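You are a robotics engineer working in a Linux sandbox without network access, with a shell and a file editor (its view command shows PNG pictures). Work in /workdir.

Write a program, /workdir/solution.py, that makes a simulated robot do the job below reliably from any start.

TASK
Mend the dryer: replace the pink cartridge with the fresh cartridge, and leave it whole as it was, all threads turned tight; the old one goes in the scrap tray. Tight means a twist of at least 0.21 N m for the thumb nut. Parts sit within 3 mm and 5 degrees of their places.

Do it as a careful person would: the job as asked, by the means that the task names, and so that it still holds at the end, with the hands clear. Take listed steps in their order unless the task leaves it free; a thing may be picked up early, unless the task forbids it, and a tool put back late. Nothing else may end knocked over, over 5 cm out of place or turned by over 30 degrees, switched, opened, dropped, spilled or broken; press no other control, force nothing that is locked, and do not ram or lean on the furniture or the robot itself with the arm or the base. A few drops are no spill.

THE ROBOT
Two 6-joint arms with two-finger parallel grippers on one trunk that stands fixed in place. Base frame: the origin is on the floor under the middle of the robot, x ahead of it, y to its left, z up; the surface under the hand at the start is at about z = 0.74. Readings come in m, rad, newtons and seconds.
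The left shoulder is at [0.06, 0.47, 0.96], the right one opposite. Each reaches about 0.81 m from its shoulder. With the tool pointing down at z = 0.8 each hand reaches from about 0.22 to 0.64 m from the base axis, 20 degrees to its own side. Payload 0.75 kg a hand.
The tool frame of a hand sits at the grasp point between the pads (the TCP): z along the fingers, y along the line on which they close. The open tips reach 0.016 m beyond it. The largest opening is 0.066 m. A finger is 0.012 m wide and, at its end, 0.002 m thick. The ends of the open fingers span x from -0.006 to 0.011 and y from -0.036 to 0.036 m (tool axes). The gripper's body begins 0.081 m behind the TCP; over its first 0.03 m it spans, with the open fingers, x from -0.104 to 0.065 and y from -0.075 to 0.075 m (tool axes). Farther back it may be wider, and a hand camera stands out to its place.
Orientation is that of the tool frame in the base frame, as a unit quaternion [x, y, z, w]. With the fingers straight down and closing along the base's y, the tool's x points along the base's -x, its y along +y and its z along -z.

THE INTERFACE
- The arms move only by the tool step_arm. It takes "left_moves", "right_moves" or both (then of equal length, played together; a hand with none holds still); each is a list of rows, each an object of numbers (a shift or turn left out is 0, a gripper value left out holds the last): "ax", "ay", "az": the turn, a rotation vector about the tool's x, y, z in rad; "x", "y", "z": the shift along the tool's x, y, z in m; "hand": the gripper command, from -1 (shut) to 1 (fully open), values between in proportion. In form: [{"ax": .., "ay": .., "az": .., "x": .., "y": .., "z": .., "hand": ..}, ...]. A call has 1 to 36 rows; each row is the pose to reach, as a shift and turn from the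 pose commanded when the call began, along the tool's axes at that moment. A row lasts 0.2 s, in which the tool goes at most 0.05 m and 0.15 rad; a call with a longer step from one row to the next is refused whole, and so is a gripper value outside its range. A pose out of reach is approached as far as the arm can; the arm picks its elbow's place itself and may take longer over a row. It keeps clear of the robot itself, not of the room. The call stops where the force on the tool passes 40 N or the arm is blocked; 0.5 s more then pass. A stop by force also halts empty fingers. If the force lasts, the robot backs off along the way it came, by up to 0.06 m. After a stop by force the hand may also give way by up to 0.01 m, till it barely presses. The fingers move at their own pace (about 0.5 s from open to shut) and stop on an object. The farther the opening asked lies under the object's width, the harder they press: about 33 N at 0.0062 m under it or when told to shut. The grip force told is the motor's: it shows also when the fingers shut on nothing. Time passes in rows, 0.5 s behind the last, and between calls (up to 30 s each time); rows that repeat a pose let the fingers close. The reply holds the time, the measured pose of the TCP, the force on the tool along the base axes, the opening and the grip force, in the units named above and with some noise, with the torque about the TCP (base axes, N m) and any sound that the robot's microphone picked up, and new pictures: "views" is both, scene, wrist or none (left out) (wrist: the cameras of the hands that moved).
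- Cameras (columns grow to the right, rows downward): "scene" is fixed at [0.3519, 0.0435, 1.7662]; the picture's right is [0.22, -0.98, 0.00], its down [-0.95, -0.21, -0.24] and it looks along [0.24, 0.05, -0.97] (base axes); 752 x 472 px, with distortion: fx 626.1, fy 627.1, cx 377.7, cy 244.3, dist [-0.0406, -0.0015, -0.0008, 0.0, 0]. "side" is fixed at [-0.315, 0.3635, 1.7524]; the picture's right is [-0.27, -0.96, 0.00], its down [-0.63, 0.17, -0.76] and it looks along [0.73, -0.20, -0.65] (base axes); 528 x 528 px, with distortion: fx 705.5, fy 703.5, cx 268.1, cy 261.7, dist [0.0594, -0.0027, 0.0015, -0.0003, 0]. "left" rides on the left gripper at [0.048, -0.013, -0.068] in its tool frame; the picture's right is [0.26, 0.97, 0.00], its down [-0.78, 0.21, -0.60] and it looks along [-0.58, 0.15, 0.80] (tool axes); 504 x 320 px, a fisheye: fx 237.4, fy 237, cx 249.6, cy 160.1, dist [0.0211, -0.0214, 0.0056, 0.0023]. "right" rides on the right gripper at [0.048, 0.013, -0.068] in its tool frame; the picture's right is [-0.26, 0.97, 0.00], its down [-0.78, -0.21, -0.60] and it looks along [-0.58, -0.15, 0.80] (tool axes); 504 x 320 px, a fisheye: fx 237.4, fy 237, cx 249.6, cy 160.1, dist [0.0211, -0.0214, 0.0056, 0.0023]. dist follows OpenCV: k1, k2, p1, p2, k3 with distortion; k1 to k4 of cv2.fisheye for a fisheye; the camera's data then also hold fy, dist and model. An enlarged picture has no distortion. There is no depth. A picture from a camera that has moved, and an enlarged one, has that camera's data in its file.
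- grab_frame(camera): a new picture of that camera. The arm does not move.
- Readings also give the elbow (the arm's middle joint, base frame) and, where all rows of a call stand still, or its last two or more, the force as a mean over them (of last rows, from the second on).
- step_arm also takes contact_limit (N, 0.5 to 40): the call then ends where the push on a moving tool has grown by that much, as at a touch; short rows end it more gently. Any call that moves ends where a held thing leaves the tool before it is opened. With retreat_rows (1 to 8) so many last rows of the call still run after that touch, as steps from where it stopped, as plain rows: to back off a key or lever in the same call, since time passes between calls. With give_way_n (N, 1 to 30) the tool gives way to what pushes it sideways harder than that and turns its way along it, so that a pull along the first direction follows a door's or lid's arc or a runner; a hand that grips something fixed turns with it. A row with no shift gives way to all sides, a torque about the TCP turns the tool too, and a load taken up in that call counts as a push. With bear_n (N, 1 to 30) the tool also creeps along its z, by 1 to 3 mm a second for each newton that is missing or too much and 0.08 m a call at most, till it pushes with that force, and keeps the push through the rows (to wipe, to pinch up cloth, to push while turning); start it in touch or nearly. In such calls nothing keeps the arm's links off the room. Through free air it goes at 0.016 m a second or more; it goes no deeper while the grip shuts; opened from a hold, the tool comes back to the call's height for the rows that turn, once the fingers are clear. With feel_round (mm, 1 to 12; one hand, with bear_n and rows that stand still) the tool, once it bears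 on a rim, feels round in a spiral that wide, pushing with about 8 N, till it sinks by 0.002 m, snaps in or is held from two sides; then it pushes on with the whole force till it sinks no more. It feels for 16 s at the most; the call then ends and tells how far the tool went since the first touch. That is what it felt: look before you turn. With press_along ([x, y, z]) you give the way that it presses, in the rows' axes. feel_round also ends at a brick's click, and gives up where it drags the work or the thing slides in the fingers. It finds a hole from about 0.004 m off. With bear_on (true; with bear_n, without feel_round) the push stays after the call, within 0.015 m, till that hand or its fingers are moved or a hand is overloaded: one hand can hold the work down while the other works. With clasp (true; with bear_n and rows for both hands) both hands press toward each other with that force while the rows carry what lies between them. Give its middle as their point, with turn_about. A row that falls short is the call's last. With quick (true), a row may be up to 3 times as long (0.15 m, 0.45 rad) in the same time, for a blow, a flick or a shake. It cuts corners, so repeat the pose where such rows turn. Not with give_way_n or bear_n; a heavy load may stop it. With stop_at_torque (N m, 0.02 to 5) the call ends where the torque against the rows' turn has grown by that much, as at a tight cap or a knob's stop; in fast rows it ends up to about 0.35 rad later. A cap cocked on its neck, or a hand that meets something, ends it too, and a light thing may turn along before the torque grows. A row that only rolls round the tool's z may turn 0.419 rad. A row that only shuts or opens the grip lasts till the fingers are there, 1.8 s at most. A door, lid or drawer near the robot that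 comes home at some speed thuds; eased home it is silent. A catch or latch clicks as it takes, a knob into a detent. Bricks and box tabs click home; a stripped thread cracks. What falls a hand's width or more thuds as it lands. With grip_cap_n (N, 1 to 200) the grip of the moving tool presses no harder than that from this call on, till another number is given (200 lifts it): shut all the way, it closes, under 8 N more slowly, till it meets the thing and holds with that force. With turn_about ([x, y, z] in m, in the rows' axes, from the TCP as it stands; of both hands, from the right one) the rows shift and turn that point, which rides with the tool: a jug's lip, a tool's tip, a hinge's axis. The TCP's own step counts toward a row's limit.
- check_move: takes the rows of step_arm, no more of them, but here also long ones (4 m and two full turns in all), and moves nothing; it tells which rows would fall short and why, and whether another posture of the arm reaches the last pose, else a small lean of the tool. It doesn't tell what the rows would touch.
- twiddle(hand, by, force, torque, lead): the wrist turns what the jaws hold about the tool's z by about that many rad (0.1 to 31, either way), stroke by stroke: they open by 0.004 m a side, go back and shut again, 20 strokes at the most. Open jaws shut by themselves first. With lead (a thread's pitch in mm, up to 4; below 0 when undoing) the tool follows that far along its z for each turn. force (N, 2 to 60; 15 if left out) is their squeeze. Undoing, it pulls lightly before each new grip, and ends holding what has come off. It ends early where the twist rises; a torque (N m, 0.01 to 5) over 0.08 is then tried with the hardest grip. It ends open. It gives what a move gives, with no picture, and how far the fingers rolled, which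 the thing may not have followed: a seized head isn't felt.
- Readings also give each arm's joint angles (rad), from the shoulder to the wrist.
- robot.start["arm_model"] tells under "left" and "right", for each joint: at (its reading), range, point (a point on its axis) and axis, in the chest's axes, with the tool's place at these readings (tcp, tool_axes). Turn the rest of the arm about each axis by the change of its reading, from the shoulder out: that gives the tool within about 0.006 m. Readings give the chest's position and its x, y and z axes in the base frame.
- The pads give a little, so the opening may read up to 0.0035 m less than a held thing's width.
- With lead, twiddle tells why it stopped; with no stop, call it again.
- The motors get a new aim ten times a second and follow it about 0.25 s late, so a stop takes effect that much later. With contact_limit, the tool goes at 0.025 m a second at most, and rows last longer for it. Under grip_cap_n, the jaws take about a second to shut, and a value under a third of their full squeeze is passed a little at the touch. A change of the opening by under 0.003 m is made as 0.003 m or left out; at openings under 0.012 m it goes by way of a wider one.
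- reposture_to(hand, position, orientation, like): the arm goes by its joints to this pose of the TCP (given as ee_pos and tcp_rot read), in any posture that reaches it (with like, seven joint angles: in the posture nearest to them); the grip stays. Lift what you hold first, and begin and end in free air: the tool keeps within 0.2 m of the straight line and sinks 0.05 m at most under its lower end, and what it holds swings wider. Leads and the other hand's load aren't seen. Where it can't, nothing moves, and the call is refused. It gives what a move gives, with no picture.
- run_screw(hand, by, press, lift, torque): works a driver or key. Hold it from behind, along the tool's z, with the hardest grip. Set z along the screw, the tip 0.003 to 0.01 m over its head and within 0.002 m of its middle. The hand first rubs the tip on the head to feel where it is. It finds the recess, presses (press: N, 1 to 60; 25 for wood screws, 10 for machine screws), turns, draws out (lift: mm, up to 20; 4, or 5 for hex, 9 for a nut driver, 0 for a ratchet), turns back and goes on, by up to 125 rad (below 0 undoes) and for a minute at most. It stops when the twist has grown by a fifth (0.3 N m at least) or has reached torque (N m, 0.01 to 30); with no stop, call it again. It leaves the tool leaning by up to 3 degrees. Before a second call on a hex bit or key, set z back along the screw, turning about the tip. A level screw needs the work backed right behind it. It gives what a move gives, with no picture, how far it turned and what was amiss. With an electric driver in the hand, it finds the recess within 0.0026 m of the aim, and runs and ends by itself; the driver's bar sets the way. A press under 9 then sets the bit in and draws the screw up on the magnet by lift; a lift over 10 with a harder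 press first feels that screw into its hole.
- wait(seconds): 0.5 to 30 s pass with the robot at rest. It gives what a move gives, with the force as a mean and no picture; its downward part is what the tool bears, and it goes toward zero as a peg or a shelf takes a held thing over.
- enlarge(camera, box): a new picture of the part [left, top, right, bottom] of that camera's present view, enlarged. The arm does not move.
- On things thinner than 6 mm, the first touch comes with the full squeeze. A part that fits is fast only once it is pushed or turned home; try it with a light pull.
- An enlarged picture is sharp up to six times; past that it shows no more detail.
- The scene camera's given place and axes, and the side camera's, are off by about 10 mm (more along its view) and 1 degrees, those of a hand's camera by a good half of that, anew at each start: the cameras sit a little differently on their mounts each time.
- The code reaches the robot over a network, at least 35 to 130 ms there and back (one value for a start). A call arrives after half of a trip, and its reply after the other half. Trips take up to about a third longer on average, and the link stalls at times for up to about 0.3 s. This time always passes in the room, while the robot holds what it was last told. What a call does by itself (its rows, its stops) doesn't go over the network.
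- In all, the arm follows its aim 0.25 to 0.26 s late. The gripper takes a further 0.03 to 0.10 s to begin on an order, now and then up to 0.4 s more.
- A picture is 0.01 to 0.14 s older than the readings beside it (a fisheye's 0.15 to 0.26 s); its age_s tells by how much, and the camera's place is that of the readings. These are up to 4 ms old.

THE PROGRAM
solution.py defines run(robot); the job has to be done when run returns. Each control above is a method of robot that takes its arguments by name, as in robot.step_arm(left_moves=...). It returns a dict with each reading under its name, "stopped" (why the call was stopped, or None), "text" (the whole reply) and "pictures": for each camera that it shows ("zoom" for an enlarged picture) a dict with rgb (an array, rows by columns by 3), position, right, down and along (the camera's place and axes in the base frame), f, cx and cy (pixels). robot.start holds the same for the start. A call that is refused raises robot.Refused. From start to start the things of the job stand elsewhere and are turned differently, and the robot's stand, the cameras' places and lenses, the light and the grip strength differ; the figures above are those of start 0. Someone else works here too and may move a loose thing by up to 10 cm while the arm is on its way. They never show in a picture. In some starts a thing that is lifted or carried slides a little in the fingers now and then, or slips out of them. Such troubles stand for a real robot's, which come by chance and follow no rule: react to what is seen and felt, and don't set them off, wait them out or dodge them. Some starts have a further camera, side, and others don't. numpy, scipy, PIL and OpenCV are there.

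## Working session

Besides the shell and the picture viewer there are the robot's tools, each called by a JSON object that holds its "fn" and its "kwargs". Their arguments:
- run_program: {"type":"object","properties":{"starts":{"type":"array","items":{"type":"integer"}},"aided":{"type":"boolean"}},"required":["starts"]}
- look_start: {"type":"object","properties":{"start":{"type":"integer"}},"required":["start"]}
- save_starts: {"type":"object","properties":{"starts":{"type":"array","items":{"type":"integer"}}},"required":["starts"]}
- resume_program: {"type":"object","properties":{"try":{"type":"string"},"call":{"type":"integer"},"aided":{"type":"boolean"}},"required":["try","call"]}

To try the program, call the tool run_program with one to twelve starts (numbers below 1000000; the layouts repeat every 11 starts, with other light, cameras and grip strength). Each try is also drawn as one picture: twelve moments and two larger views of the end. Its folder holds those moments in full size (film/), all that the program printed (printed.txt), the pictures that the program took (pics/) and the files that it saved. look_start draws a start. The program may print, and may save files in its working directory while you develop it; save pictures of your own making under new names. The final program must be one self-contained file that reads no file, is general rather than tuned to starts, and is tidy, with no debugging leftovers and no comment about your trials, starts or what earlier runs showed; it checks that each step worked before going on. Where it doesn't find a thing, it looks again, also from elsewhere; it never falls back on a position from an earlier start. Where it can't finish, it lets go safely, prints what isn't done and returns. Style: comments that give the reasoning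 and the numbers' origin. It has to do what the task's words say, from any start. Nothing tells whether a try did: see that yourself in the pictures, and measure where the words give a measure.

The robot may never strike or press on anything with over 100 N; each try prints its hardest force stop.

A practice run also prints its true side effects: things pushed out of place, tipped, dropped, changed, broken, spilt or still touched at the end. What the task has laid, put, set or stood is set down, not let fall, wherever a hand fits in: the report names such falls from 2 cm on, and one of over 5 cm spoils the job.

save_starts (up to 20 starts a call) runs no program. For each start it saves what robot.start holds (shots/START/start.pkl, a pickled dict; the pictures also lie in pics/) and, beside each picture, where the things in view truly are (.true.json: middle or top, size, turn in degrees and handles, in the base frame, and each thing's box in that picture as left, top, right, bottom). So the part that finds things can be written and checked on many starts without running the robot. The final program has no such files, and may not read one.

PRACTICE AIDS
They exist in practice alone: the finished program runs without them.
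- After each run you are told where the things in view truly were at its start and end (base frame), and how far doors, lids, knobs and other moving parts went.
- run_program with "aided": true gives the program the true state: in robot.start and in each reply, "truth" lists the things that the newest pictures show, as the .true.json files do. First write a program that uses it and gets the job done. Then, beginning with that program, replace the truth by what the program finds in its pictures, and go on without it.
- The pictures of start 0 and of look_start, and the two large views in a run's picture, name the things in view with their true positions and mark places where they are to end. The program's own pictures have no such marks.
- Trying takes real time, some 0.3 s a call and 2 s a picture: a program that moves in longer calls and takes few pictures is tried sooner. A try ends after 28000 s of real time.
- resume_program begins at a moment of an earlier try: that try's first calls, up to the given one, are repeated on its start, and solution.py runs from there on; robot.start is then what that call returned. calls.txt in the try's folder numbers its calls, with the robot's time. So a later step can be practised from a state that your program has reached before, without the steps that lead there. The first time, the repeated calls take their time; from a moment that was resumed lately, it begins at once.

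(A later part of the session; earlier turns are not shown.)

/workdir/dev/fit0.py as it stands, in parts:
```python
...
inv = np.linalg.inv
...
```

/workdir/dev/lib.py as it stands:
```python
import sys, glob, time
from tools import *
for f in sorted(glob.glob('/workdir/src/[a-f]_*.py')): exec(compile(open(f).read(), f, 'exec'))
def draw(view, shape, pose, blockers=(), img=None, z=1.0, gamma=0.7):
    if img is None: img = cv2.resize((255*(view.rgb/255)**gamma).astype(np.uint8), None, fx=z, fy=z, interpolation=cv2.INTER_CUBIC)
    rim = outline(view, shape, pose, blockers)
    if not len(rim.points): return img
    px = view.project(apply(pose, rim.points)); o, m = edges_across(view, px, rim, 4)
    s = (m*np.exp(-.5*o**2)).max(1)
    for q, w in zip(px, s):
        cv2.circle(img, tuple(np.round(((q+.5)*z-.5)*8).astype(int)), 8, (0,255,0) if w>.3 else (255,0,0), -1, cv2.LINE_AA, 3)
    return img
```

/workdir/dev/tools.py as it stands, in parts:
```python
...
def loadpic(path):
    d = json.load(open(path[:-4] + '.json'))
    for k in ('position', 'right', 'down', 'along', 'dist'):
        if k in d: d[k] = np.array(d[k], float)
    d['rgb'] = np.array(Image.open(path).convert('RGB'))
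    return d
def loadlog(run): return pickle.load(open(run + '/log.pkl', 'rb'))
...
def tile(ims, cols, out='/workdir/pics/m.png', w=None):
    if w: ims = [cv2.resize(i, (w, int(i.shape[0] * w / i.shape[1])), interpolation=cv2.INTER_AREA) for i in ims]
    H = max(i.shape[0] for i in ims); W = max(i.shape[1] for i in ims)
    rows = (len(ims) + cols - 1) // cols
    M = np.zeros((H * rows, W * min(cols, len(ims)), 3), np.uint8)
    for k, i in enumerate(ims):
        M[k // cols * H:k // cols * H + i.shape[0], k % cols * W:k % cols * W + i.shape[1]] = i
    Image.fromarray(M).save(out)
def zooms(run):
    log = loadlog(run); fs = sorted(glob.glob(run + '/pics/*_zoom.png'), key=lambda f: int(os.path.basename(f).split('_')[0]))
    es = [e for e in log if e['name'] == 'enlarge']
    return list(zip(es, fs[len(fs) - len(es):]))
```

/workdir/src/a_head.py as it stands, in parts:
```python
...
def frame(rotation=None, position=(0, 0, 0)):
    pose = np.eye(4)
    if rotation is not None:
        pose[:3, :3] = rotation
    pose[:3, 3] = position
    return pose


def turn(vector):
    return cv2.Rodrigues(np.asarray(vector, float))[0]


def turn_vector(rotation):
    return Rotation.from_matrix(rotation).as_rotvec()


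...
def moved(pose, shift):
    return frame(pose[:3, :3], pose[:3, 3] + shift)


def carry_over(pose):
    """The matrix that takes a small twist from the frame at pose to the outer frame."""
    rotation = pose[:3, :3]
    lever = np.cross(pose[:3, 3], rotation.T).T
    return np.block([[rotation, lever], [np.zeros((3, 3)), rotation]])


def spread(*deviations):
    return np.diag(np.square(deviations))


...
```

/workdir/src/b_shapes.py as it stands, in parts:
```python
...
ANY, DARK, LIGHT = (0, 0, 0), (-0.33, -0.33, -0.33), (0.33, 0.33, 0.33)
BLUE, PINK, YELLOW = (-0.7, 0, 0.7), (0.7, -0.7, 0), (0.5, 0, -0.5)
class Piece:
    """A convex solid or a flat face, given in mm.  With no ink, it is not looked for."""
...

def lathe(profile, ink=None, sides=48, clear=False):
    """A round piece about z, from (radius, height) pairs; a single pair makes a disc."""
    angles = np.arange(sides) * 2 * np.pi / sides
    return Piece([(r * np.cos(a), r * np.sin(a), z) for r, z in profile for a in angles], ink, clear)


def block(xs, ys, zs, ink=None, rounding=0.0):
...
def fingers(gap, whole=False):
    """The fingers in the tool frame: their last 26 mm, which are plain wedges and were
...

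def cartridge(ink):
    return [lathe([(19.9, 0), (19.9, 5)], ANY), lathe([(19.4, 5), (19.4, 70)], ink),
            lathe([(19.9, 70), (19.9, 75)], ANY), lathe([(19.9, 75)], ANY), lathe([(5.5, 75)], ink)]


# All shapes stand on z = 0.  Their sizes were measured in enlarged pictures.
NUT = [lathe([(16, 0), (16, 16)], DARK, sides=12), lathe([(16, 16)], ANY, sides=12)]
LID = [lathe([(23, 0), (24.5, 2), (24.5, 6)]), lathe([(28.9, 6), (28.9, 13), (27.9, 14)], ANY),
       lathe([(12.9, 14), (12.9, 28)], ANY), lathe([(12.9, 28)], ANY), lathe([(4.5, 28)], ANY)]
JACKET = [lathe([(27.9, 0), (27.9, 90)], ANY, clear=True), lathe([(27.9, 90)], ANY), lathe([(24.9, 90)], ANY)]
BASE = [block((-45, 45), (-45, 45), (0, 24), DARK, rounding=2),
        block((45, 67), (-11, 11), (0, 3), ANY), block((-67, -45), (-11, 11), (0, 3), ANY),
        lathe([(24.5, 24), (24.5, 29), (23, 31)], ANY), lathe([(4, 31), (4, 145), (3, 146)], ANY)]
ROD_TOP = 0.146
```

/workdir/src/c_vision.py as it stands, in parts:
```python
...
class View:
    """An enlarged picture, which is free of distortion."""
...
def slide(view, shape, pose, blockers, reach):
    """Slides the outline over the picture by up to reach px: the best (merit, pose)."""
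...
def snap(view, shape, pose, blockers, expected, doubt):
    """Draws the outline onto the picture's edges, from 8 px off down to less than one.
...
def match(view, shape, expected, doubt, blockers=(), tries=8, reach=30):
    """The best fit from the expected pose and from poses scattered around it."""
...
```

View /workdir/pics/m.png

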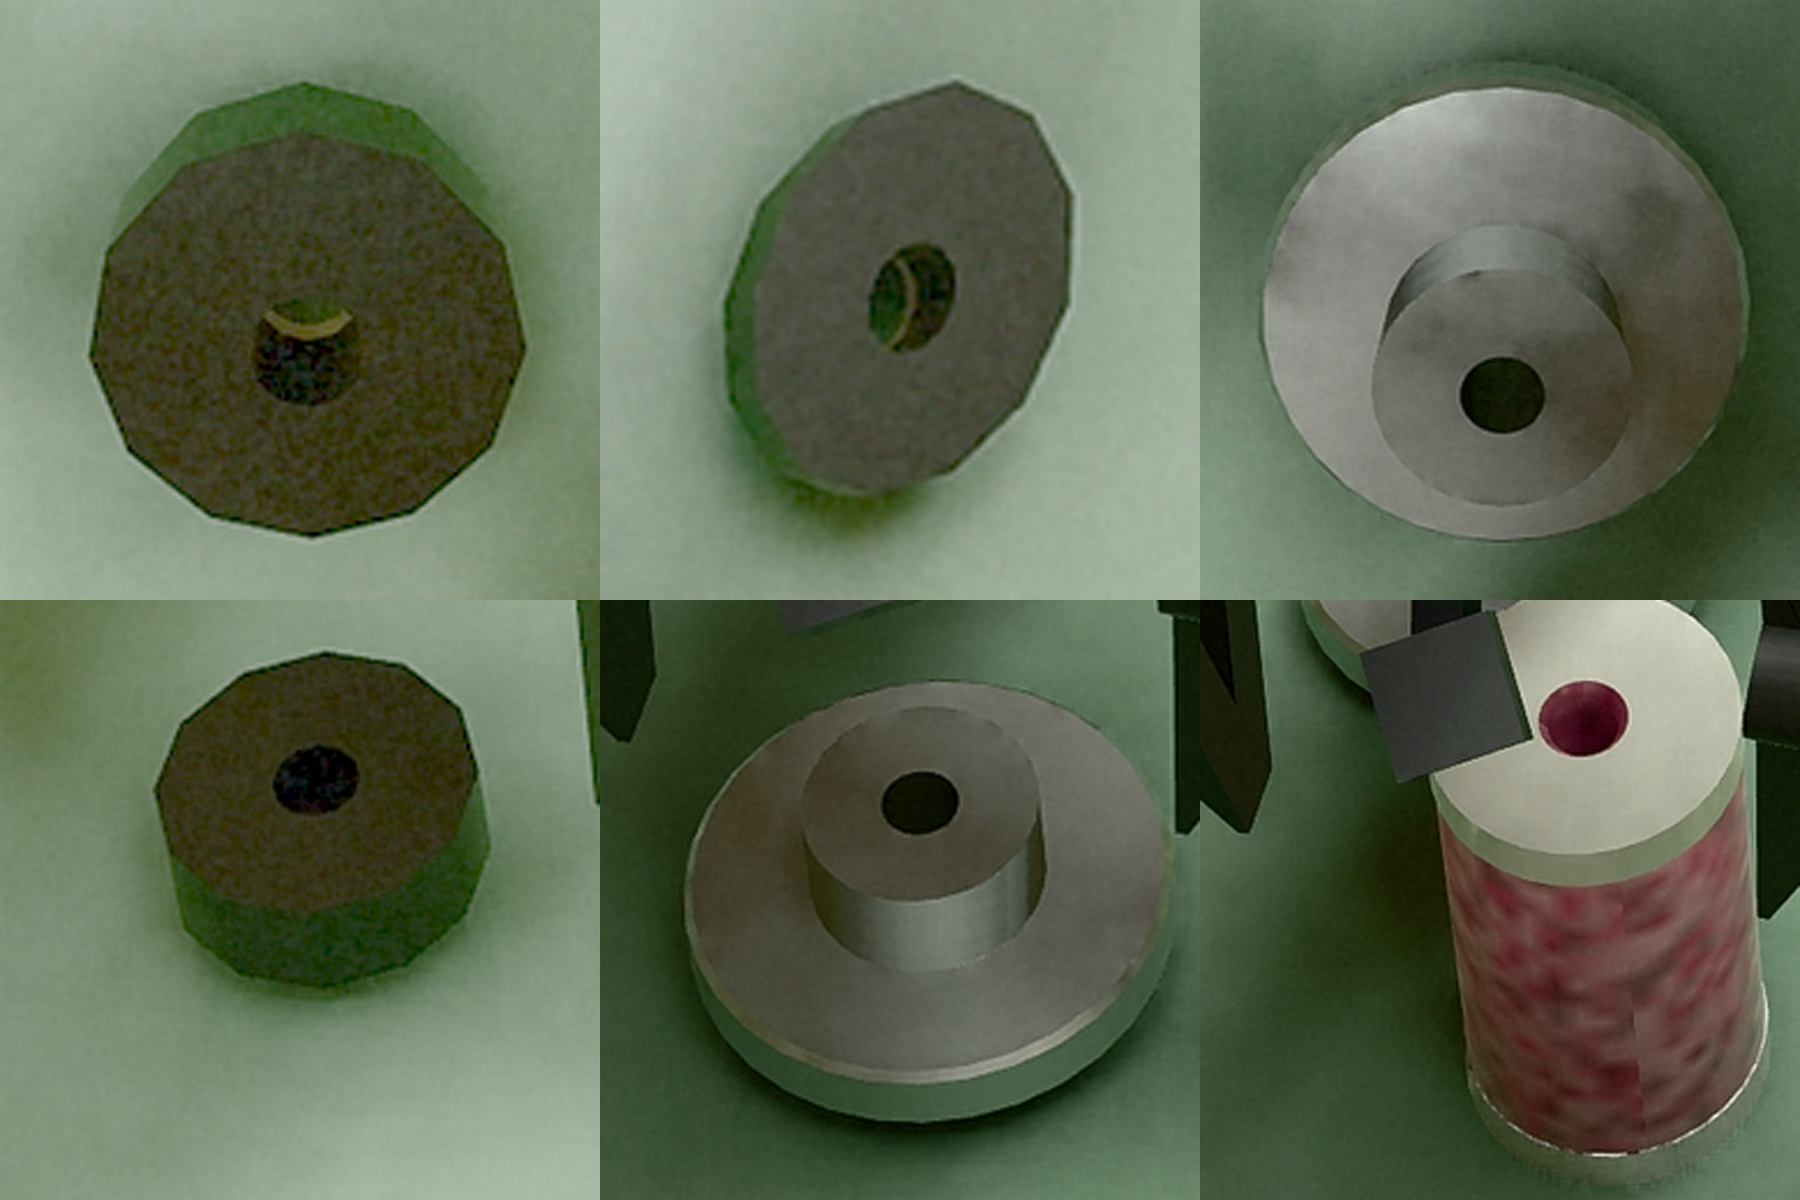

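```bash
cd /workdir/dev; cat > t7.py <<'E'
from lib import *
from scipy.optimize import minimize
log=loadlog('../runs/009_start0'); P='../runs/009_start0/pics/%03d_zoom.png'
eye,_=pickle.load(open('held.pkl','rb'))
def state(n):
    e=[e for e in log if e['n']<n and 'left_ee_pos' in e['rep']][-1]['rep']
    return frame(Rotation.from_quat(e['left_tcp_rot']).as_matrix(), e['left_ee_pos']), e['left_finger_gap']
zs={int(os.path.basename(f)[:3]):(e['n'],e['kw']['camera']) for e,f in zooms('../runs/009_start0')}
L=lambda p,ink=ANY,**k: lathe(p,ink,**{'sides':24,**k})
def nut(d): return [lathe([(16,0),(16,d[0])],DARK,12), lathe([(16,d[0])],ANY,12), L([(d[1],d[0])])]
def lid(d): return [L([(23,0),(24.5,2),(24.5,d[0])],None), L([(29,d[0]),(29,d[1]-d[2]),(29-d[3],d[1])]), L([(29-d[3],d[1])]), L([(d[4],d[1]),(d[4],28)]), L([(d[4],28)]), L([(d[5],28)])]
def cart(d,ink=PINK): return [L([(d[3],0),(d[3],d[0])]), L([(d[1],d[0]),(d[1],75-d[0])],ink), L([(d[3],75-d[0]),(d[3],75)]), L([(d[3],75)]), L([(d[2],75)],ink)]
def jack(d): return [L([(d[1],0),(d[1],90)],clear=True), L([(d[1],90)]), L([(d[0],90)])]
flip=frame(turn([0,np.pi,0]))
sets=dict(nut=(nut,[16,4],.019,[133,136,5-5+129],[143,144]),lid=(lid,[6,14,1,1,13,4.4],.033,[169,172],[179,180]),cart=(cart,[6,19.5,5.3,20],.067,[229,232],[239]),jack=(jack,[25,28],.081,[201,204],[211,212]))
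for name in sys.argv[1:]:
    fn,d0,z,held,stand=sets[name]; items=[]
    for n in held+stand:
        V=View(loadpic(P%n)); R,g=state(zs[n][0]); bl=[(inv(eye),fingers(g,True))] if zs[n][1]=='left' else []
        if n in held:
            G=moved(flip,(0,0,z)); A=carry_over(inv(G)@frame(None,(0,0,.012))); C=A@spread(.003,.001,.003,.02,.08,.5)@A.T; M=inv(eye)@G; reach=30
        else:
            W=frame(None,(R[0,3],R[1,3],.74)); M=inv(R@eye if bl else V.pose)@W; C=spread(.01,.01,.01,.05,.05,.5); reach=60 if bl else 120
            if not bl: M=slide(V,fn(d0),M,bl,reach)[1]
        f=match(V,fn(d0),M,C,bl,tries=30,reach=reach); items.append([V,f.pose,bl,M,C])
    def cost(d,keep=False):
        sh=fn(d); fs=[snap(V,sh,p,bl,M,C) for V,p,bl,M,C in items]
        if keep:
            for it,f in zip(items,fs): it[1]=f.pose
            print(name,np.round(d,2),np.round([f.score for f in fs],2))
        return -sum(f.score for f in fs)
    d=np.array(d0,float); best=cost(d,True)
    for st in (1,.5,.5,.25,.25,.12,.12):
        for i in range(len(d)):
            for s in (st,-st):
                e=d.copy(); e[i]+=s
                if e.min()<=0.05: continue
                c=cost(e)
                if c<best: best=c; d=e; break
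        for it in items: it[1]=max([snap(it[0],fn(d),it[1],*it[2:]),match(it[0],fn(d),it[3],it[4],it[2],tries=12)],key=lambda f:f.score).pose
        best=cost(d,True)
    for it in items[:len(held)]: H=eye@it[1]; print('  ',(H[:3,3]*1000).round(2),np.degrees(H[:2,2]).round(2))
    pickle.dump([draw(V,fn(d),p,bl) for V,p,bl,M,C in items],open(name+'.pkl','wb'))
E
(python3 t7.py nut jack cart > o1.txt &  python3 t7.py lid > o2.txt; wait); cat o1.txt o2.txt; python3 -c "
from tools import *
ims=[]
for n in ('nut','lid','cart','jack'): ims+=pickle.load(open(n+'.pkl','rb'))
tile([i[:504,:504] for i in ims],4,w=440)"
```

```text
nut [16.  4.] [0.5  0.46 0.49 0.57 0.54]
nut [15.  4.] [0.49 0.5  0.51 0.6  0.56]
nut [14.5  4. ] [0.5  0.51 0.53 0.61 0.56]
nut [14.  4.] [0.53 0.53 0.55 0.62 0.55]
nut [13.75  4.25] [0.55 0.55 0.58 0.62 0.55]
nut [13.5   4.25] [0.56 0.56 0.59 0.62 0.55]
nut [13.38  4.25] [0.56 0.56 0.58 0.63 0.55]
nut [13.26  4.25] [0.56 0.57 0.59 0.63 0.56]
   [ 4.7   0.03 16.32] [ 0.12 -0.08]
   [ 4.64  0.01 16.38] [ 0.28 -0.03]
   [ 4.74  0.04 16.28] [ 0.03 -0.09]
jack [25. 28.] [0.53 0.52 0.48 0.46]
jack [25. 28.] [0.53 0.52 0.48 0.46]
jack [25. 28.] [0.53 0.52 0.48 0.46]
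jack [25. 28.] [0.53 0.52 0.48 0.46]
jack [25. 28.] [0.53 0.52 0.48 0.46]
jack [25. 28.] [0.53 0.52 0.48 0.46]
jack [25.12 28.  ] [0.55 0.54 0.49 0.46]
jack [25.12 28.  ] [0.55 0.54 0.49 0.41]
   [-3.49  1.42 79.31] [ 2.73 -0.88]
   [-3.41  1.21 79.29] [ 2.68 -0.75]
cart [ 6.  19.5  5.3 20. ] [0.44 0.42 0.43]
cart [ 7.  19.5  5.3 20. ] [0.49 0.45 0.45]
cart [ 7.  19.5  5.8 20. ] [0.52 0.5  0.46]
cart [ 7.  19.5  5.8 20. ] [0.52 0.5  0.46]
cart [ 7.  19.5  5.8 20. ] [0.52 0.5  0.46]
cart [ 6.75 19.5   5.8  20.  ] [0.52 0.5  0.46]
cart [ 6.87 19.62  5.68 20.  ] [0.53 0.51 0.47]
cart [ 6.87 19.62  5.68 20.  ] [0.53 0.51 0.47]
   [-2.51  0.01 63.7 ] [ 1.62 -0.26]
   [-13.56  -0.03  62.28] [12.13 -0.26]
lid [ 6.  14.   1.   1.  13.   4.4] [0.38 0.39 0.34 0.37]
lid [ 6.  14.   2.   1.  14.   4.4] [0.51 0.53 0.49 0.49]
lid [ 5.5 14.5  2.5  1.  14.   4.4] [0.53 0.56 0.5  0.5 ]
lid [ 6.  14.5  3.   1.  14.   4.4] [0.53 0.57 0.5  0.51]
lid [ 6.   14.5   2.75  1.   14.    4.65] [0.54 0.57 0.5  0.51]
lid [ 5.75 14.5   2.75  1.   14.    4.65] [0.54 0.57 0.5  0.51]
lid [ 5.75 14.5   2.75  1.   14.    4.53] [0.54 0.57 0.5  0.51]
lid [ 5.87 14.5   2.75  1.   14.    4.53] [0.54 0.57 0.5  0.51]
   [ 1.37  0.01 32.65] [-0.13  0.06]
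   [ 1.35  0.01 32.68] [-0.09  0.08]
```

View /workdir/pics/m.png

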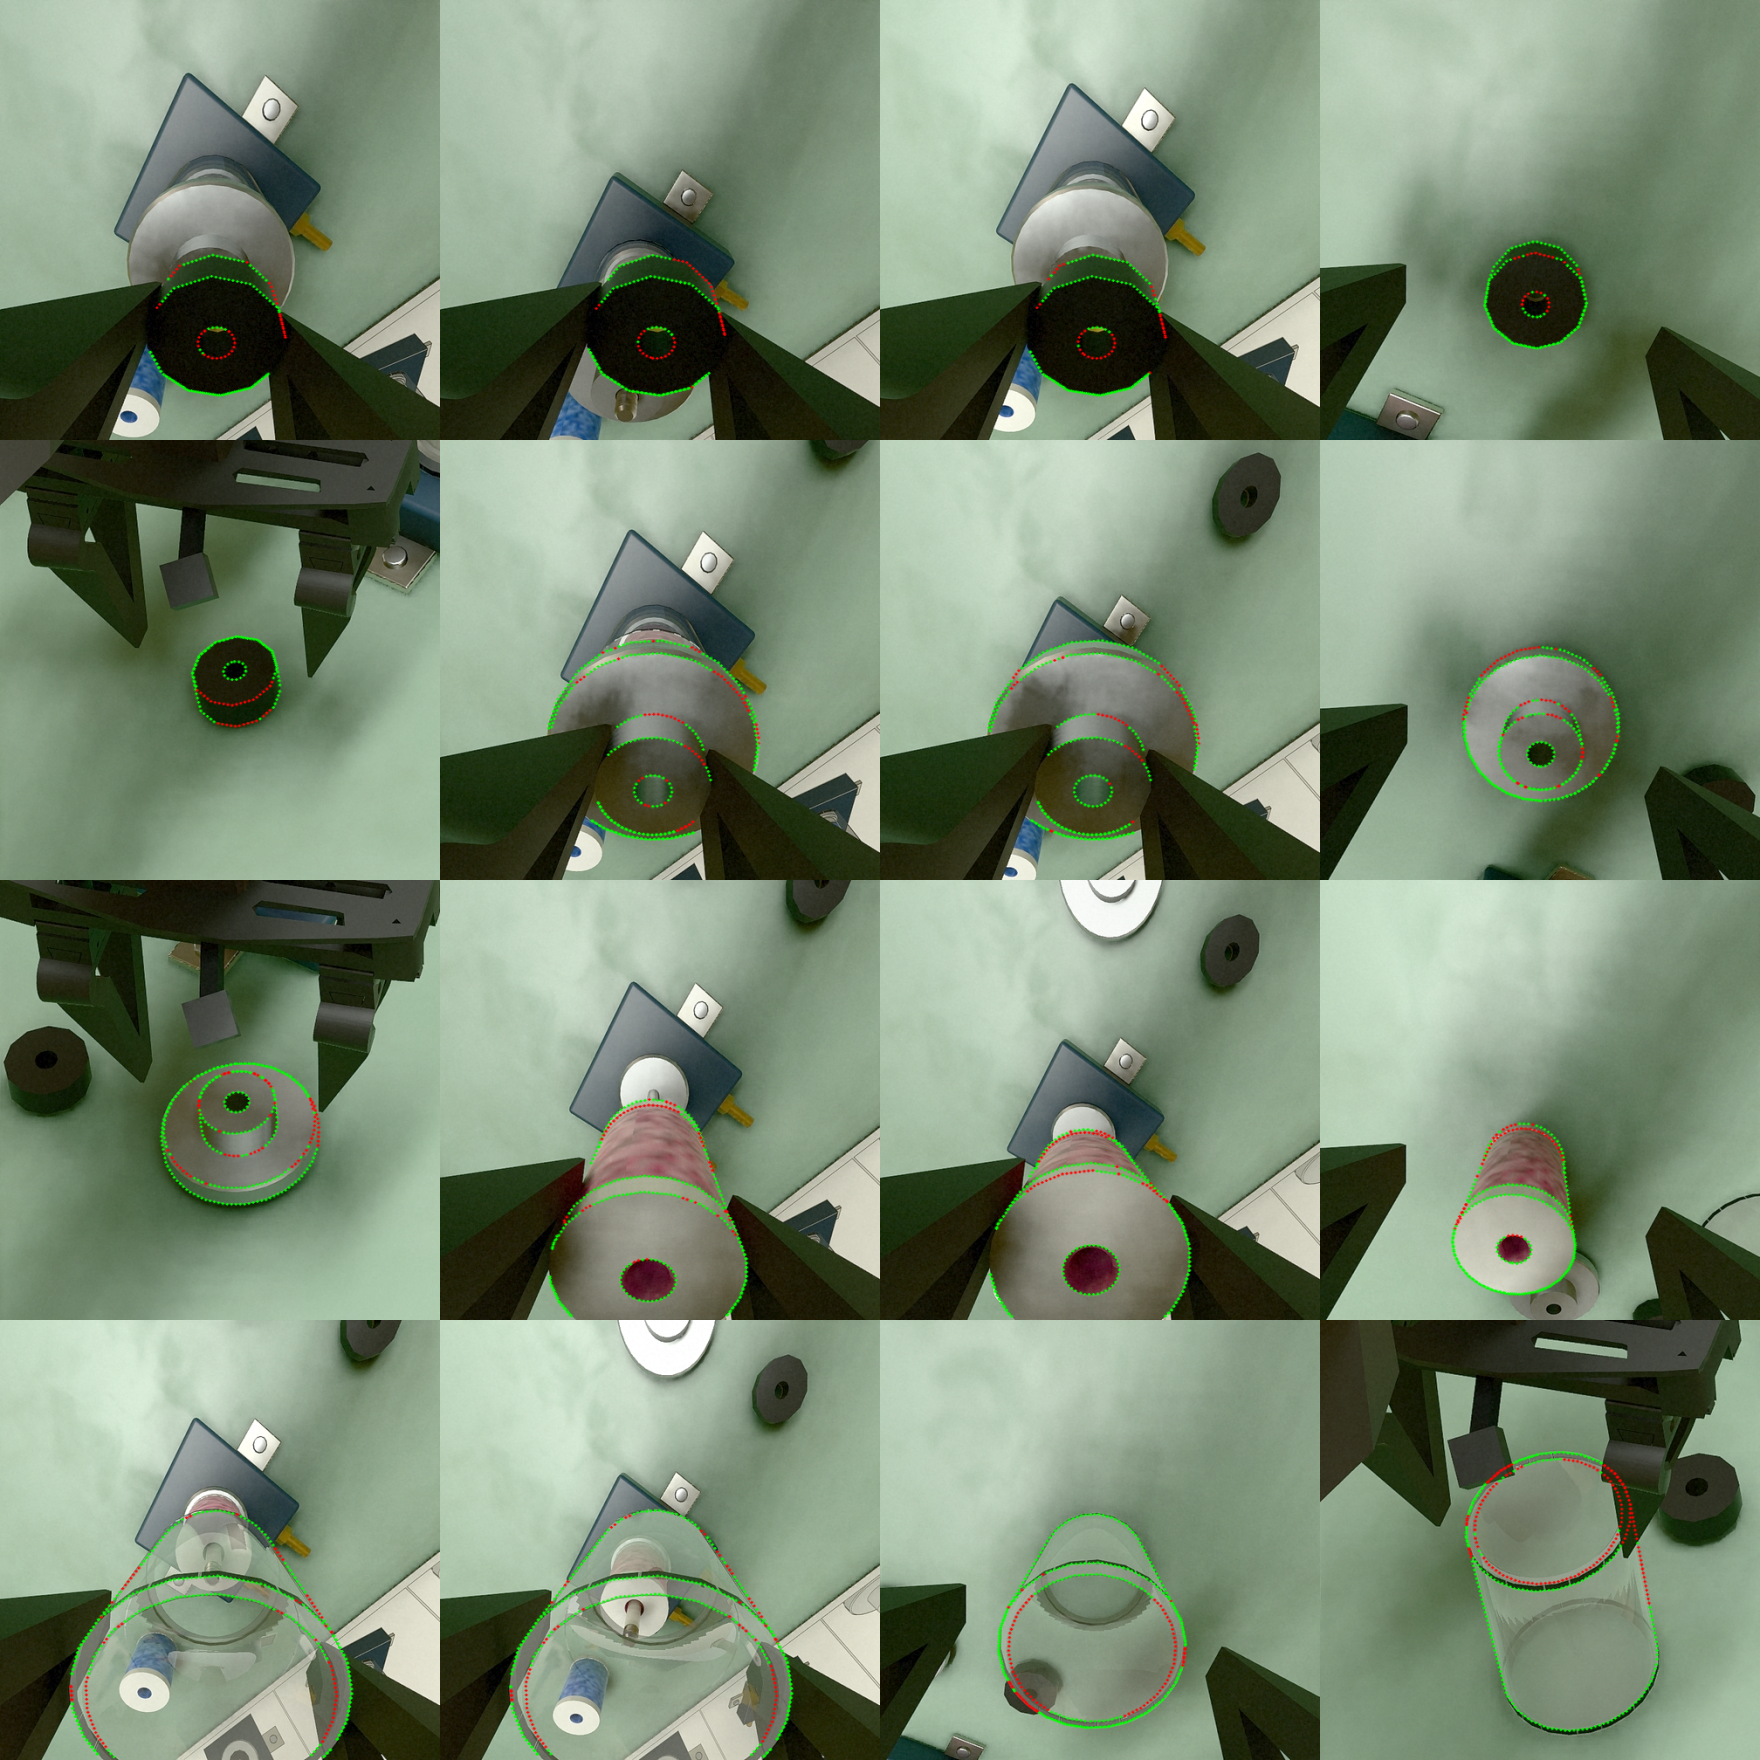

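```bash
cd /workdir/src; python3 - <<'E'
s=open('b_shapes.py').read()
s=s.replace("def lathe(profile, ink=None, sides=48, clear=False):","def lathe(profile, ink=None, sides=24, clear=False):")
a=s.index("def cartridge(ink)"); 
s=s[:a]+'''def cartridge(ink):
    return [lathe([(20, 0), (20, 6.9)], ANY), lathe([(19.6, 6.9), (19.6, 68.1)], ink),
            lathe([(20, 68.1), (20, 75)], ANY), lathe([(20, 75)], ANY), lathe([(5.7, 75)], ink)]


# All shapes stand on z = 0.  Their sizes were measured in enlarged pictures.
NUT = [lathe([(7, 0), (7, 3)]), lathe([(16, 3), (16, 16)], DARK, sides=12),
       lathe([(16, 16)], ANY, sides=12), lathe([(4.25, 16)], ANY)]
LID = [lathe([(23, 0), (24.5, 2), (24.5, 6)]), lathe([(29, 6), (29, 12), (28, 14.5)], ANY),
       lathe([(28, 14.5)], ANY), lathe([(14, 14.5), (14, 28)], ANY), lathe([(14, 28)], ANY),
       lathe([(4.5, 28)], ANY)]
JACKET = [lathe([(28, 0), (28, 90)], ANY, clear=True), lathe([(28, 90)], ANY), lathe([(25.1, 90)], ANY)]
BASE = [block((-45, 45), (-45, 45), (0, 24), DARK, rounding=2),
        block((45, 67), (-11, 11), (0, 3), ANY), block((-67, -45), (-11, 11), (0, 3), ANY),
        lathe([(24.5, 24), (24.5, 29), (23, 31)], ANY), lathe([(4, 31), (4, 145), (3, 146)], ANY)]
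ROD_TOP = 0.146


'''
open('b_shapes.py','w').write(s)
E
cd ../dev; cat > t8.py <<'E'
from lib import *
import copy
log=loadlog('../runs/009_start0'); P='../runs/009_start0/pics/%03d_zoom.png'
eye,_=pickle.load(open('held.pkl','rb'))
def state(n):
    e=[e for e in log if e['n']<n and 'left_ee_pos' in e['rep']][-1]['rep']
    return frame(Rotation.from_quat(e['left_tcp_rot']).as_matrix(), e['left_ee_pos']), e['left_finger_gap']
zs={int(os.path.basename(f)[:3]):(e['n'],e['kw']['camera']) for e,f in zooms('../runs/009_start0')}
def up(shape,z,ink=True):
    out=[]
    for p in shape:
        q=Piece(p.points*1000+(0,0,z),p.ink if ink else None,clear=not p.opaque); out.append(q)
    return out
W=frame(turn([0,0,-np.pi/4]),(.556,.229,.74))
L=lambda p,ink=ANY,**k: lathe(p,ink,**k)
def stack(d,what):
    sh=[block((-d[0],d[0]),(-d[0],d[0]),(0,d[1]),DARK,rounding=d[2]),block((d[0],d[3]),(-d[4],d[4]),(0,3),ANY),block((-d[3],-d[0]),(-d[4],d[4]),(0,3),ANY)]
    glass='j' in what
    sh+=[L([(d[5],d[1]),(d[5],d[6]-2),(d[7],d[6])],None if glass else ANY),L([(d[7],d[6])],None if glass or 'c' in what else ANY),L([(d[8],31),(d[8],d[9]-1),(d[10],d[9])])]
    if 'c' in what: c=up(cartridge(PINK),d[11],not glass); c[3].ink=c[4].ink=ANY if 'l' not in what else None; sh+=c
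    if glass: sh+=up(JACKET,24,'l' not in what)
    if 'l' in what: sh+=up(LID,d[12])
    if 'n' in what: sh+=up(NUT,d[12]+28)
    return sh
pics=[(6,'cjln'),(16,'cjln'),(148,'cjl'),(156,'cjl'),(184,'cj'),(193,'cj'),(216,'c'),(222,'c'),(244,''),(248,''),(252,'')]
d=np.array([45,24,2,67,11,24.5,31,23,4,146,3,31,108.]); items=[]
from scipy.spatial.transform import Rotation as Ro
tilt=None
for n,what in pics:
    V=View(loadpic(P%n)); R,g=state(zs[n][0]); bl=[(inv(eye),fingers(g,True))]
    H=R if tilt is None else frame(tilt@R[:3,:3],R[:3,3]+shift)
    M=inv(H@eye)@W; A=carry_over(inv(W)@frame(None,R[:3,3])); C=A@spread(.006,.006,.006,.04,.04,.04)@A.T
    if tilt is not None: C/=9
    f=match(V,stack(d,what),M,C,bl,tries=16,reach=45); items.append([V,f.pose,bl,M,C,what,R,n])
    if tilt is None: H=W@inv(f.pose)@inv(eye); tilt=H[:3,:3]@R[:3,:3].T; shift=H[:3,3]-R[:3,3]
def cost(d,keep=False):
    shs={w:stack(d,w) for w in set(it[5] for it in items)}
    fs=[snap(V,shs[w],p,bl,M,C) for V,p,bl,M,C,w,R,n in items]
    if keep:
        for it,f in zip(items,fs): it[1]=f.pose
        print(np.round(d,2),np.round([f.score for f in fs],2),flush=True)
    return -sum(f.score for f in fs)
best=cost(d,True)
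for st in (1,.5,.5,.25,.25):
    for i in range(len(d)):
        if i==12: continue
        for s in (st,-st):
            e=d.copy(); e[i]+=s
            if e.min()<=0.05: continue
            c=cost(e)
            if c<best: best=c; d=e; break
    best=cost(d,True)
for V,p,bl,M,C,w,R,n in items:
    H=W@inv(p)@inv(eye); print(n,w.ljust(4),((R[:3,3]-W[:3,3])*1000).round(),((H[:3,3]-R[:3,3])*1000).round(2),np.degrees(turn_vector(H[:3,:3]@R[:3,:3].T)).round(2))
tile([draw(V,stack(d,w),p,bl) for V,p,bl,M,C,w,R,n in items][1::2]+[draw(items[-1][0],stack(d,''),items[-1][1],items[-1][2])],3)
E
time python3 t8.py
```

```text
[ 45.   24.    2.   67.   11.   24.5  31.   23.    4.  146.    3.   31.  108. ] [0.61 0.66 0.53 0.55 0.51 0.52 0.53 0.5  0.61 0.58 0.65]
[ 45.   23.    2.   66.   11.   23.5  30.   23.    4.  146.    3.   32.  108. ] [0.6  0.67 0.55 0.56 0.54 0.54 0.57 0.57 0.6  0.6  0.65]
[ 45.   22.5   2.   66.   11.   24.   30.   22.5   4.  146.    3.   32.5 108. ] [0.6  0.68 0.55 0.56 0.54 0.55 0.58 0.6  0.62 0.61 0.67]
[ 45.   22.5   2.5  66.   11.   24.   30.5  22.5   4.  146.    3.   32.5 108. ] [0.6  0.67 0.55 0.56 0.53 0.54 0.58 0.61 0.62 0.61 0.68]
[ 45.    22.75   2.5   66.    11.25  24.    30.75  22.5    4.   146.25   3.25  32.75 108.  ] [0.6  0.68 0.55 0.57 0.53 0.55 0.58 0.62 0.62 0.61 0.68]
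[ 45.    23.     2.75  66.    11.25  23.75  30.75  22.5    4.   146.25   3.5   32.75 108.  ] [0.6  0.68 0.55 0.57 0.53 0.55 0.59 0.62 0.62 0.62 0.68]
6 cjln [-18.   8. 208.] [ 2.63 -5.67 -0.42] [ 1.24 -3.44 -0.53]
16 cjln [  1.   5. 189.] [ 1.86 -5.46 -1.47] [ 1.32 -3.67 -0.25]
148 cjl  [-45.  25. 203.] [ 2.57 -4.61 -1.82] [ 1.19 -3.65 -0.65]
156 cjl  [ -2.   5. 191.] [ 2.26 -5.23 -1.54] [ 1.2  -3.56 -0.28]
184 cj   [-44.  29. 203.] [ 3.09 -4.73 -1.31] [ 1.24 -3.26 -0.75]
193 cj   [ -1.   6. 191.] [ 2.13 -5.51 -1.34] [ 1.39 -3.48 -0.28]
216 c    [-47.  27. 200.] [ 5.41 -5.56 -2.11] [ 1.36 -2.86 -0.69]
222 c    [ -1.   6. 190.] [ 3.4  -5.48 -2.71] [ 1.39 -3.17 -0.35]
244      [-92.  47. 181.] [ 4.23 -4.49  0.3 ] [ 1.27 -2.71 -1.13]
248      [-45.  26. 182.] [ 3.66 -5.27 -2.  ] [ 1.41 -3.15 -0.77]
252      [ -1.   6. 175.] [ 2.69 -5.4  -2.  ] [ 1.34 -3.41 -0.41]
real	1m31.203s
user	1m22.548s
sys	0m0.345s
```

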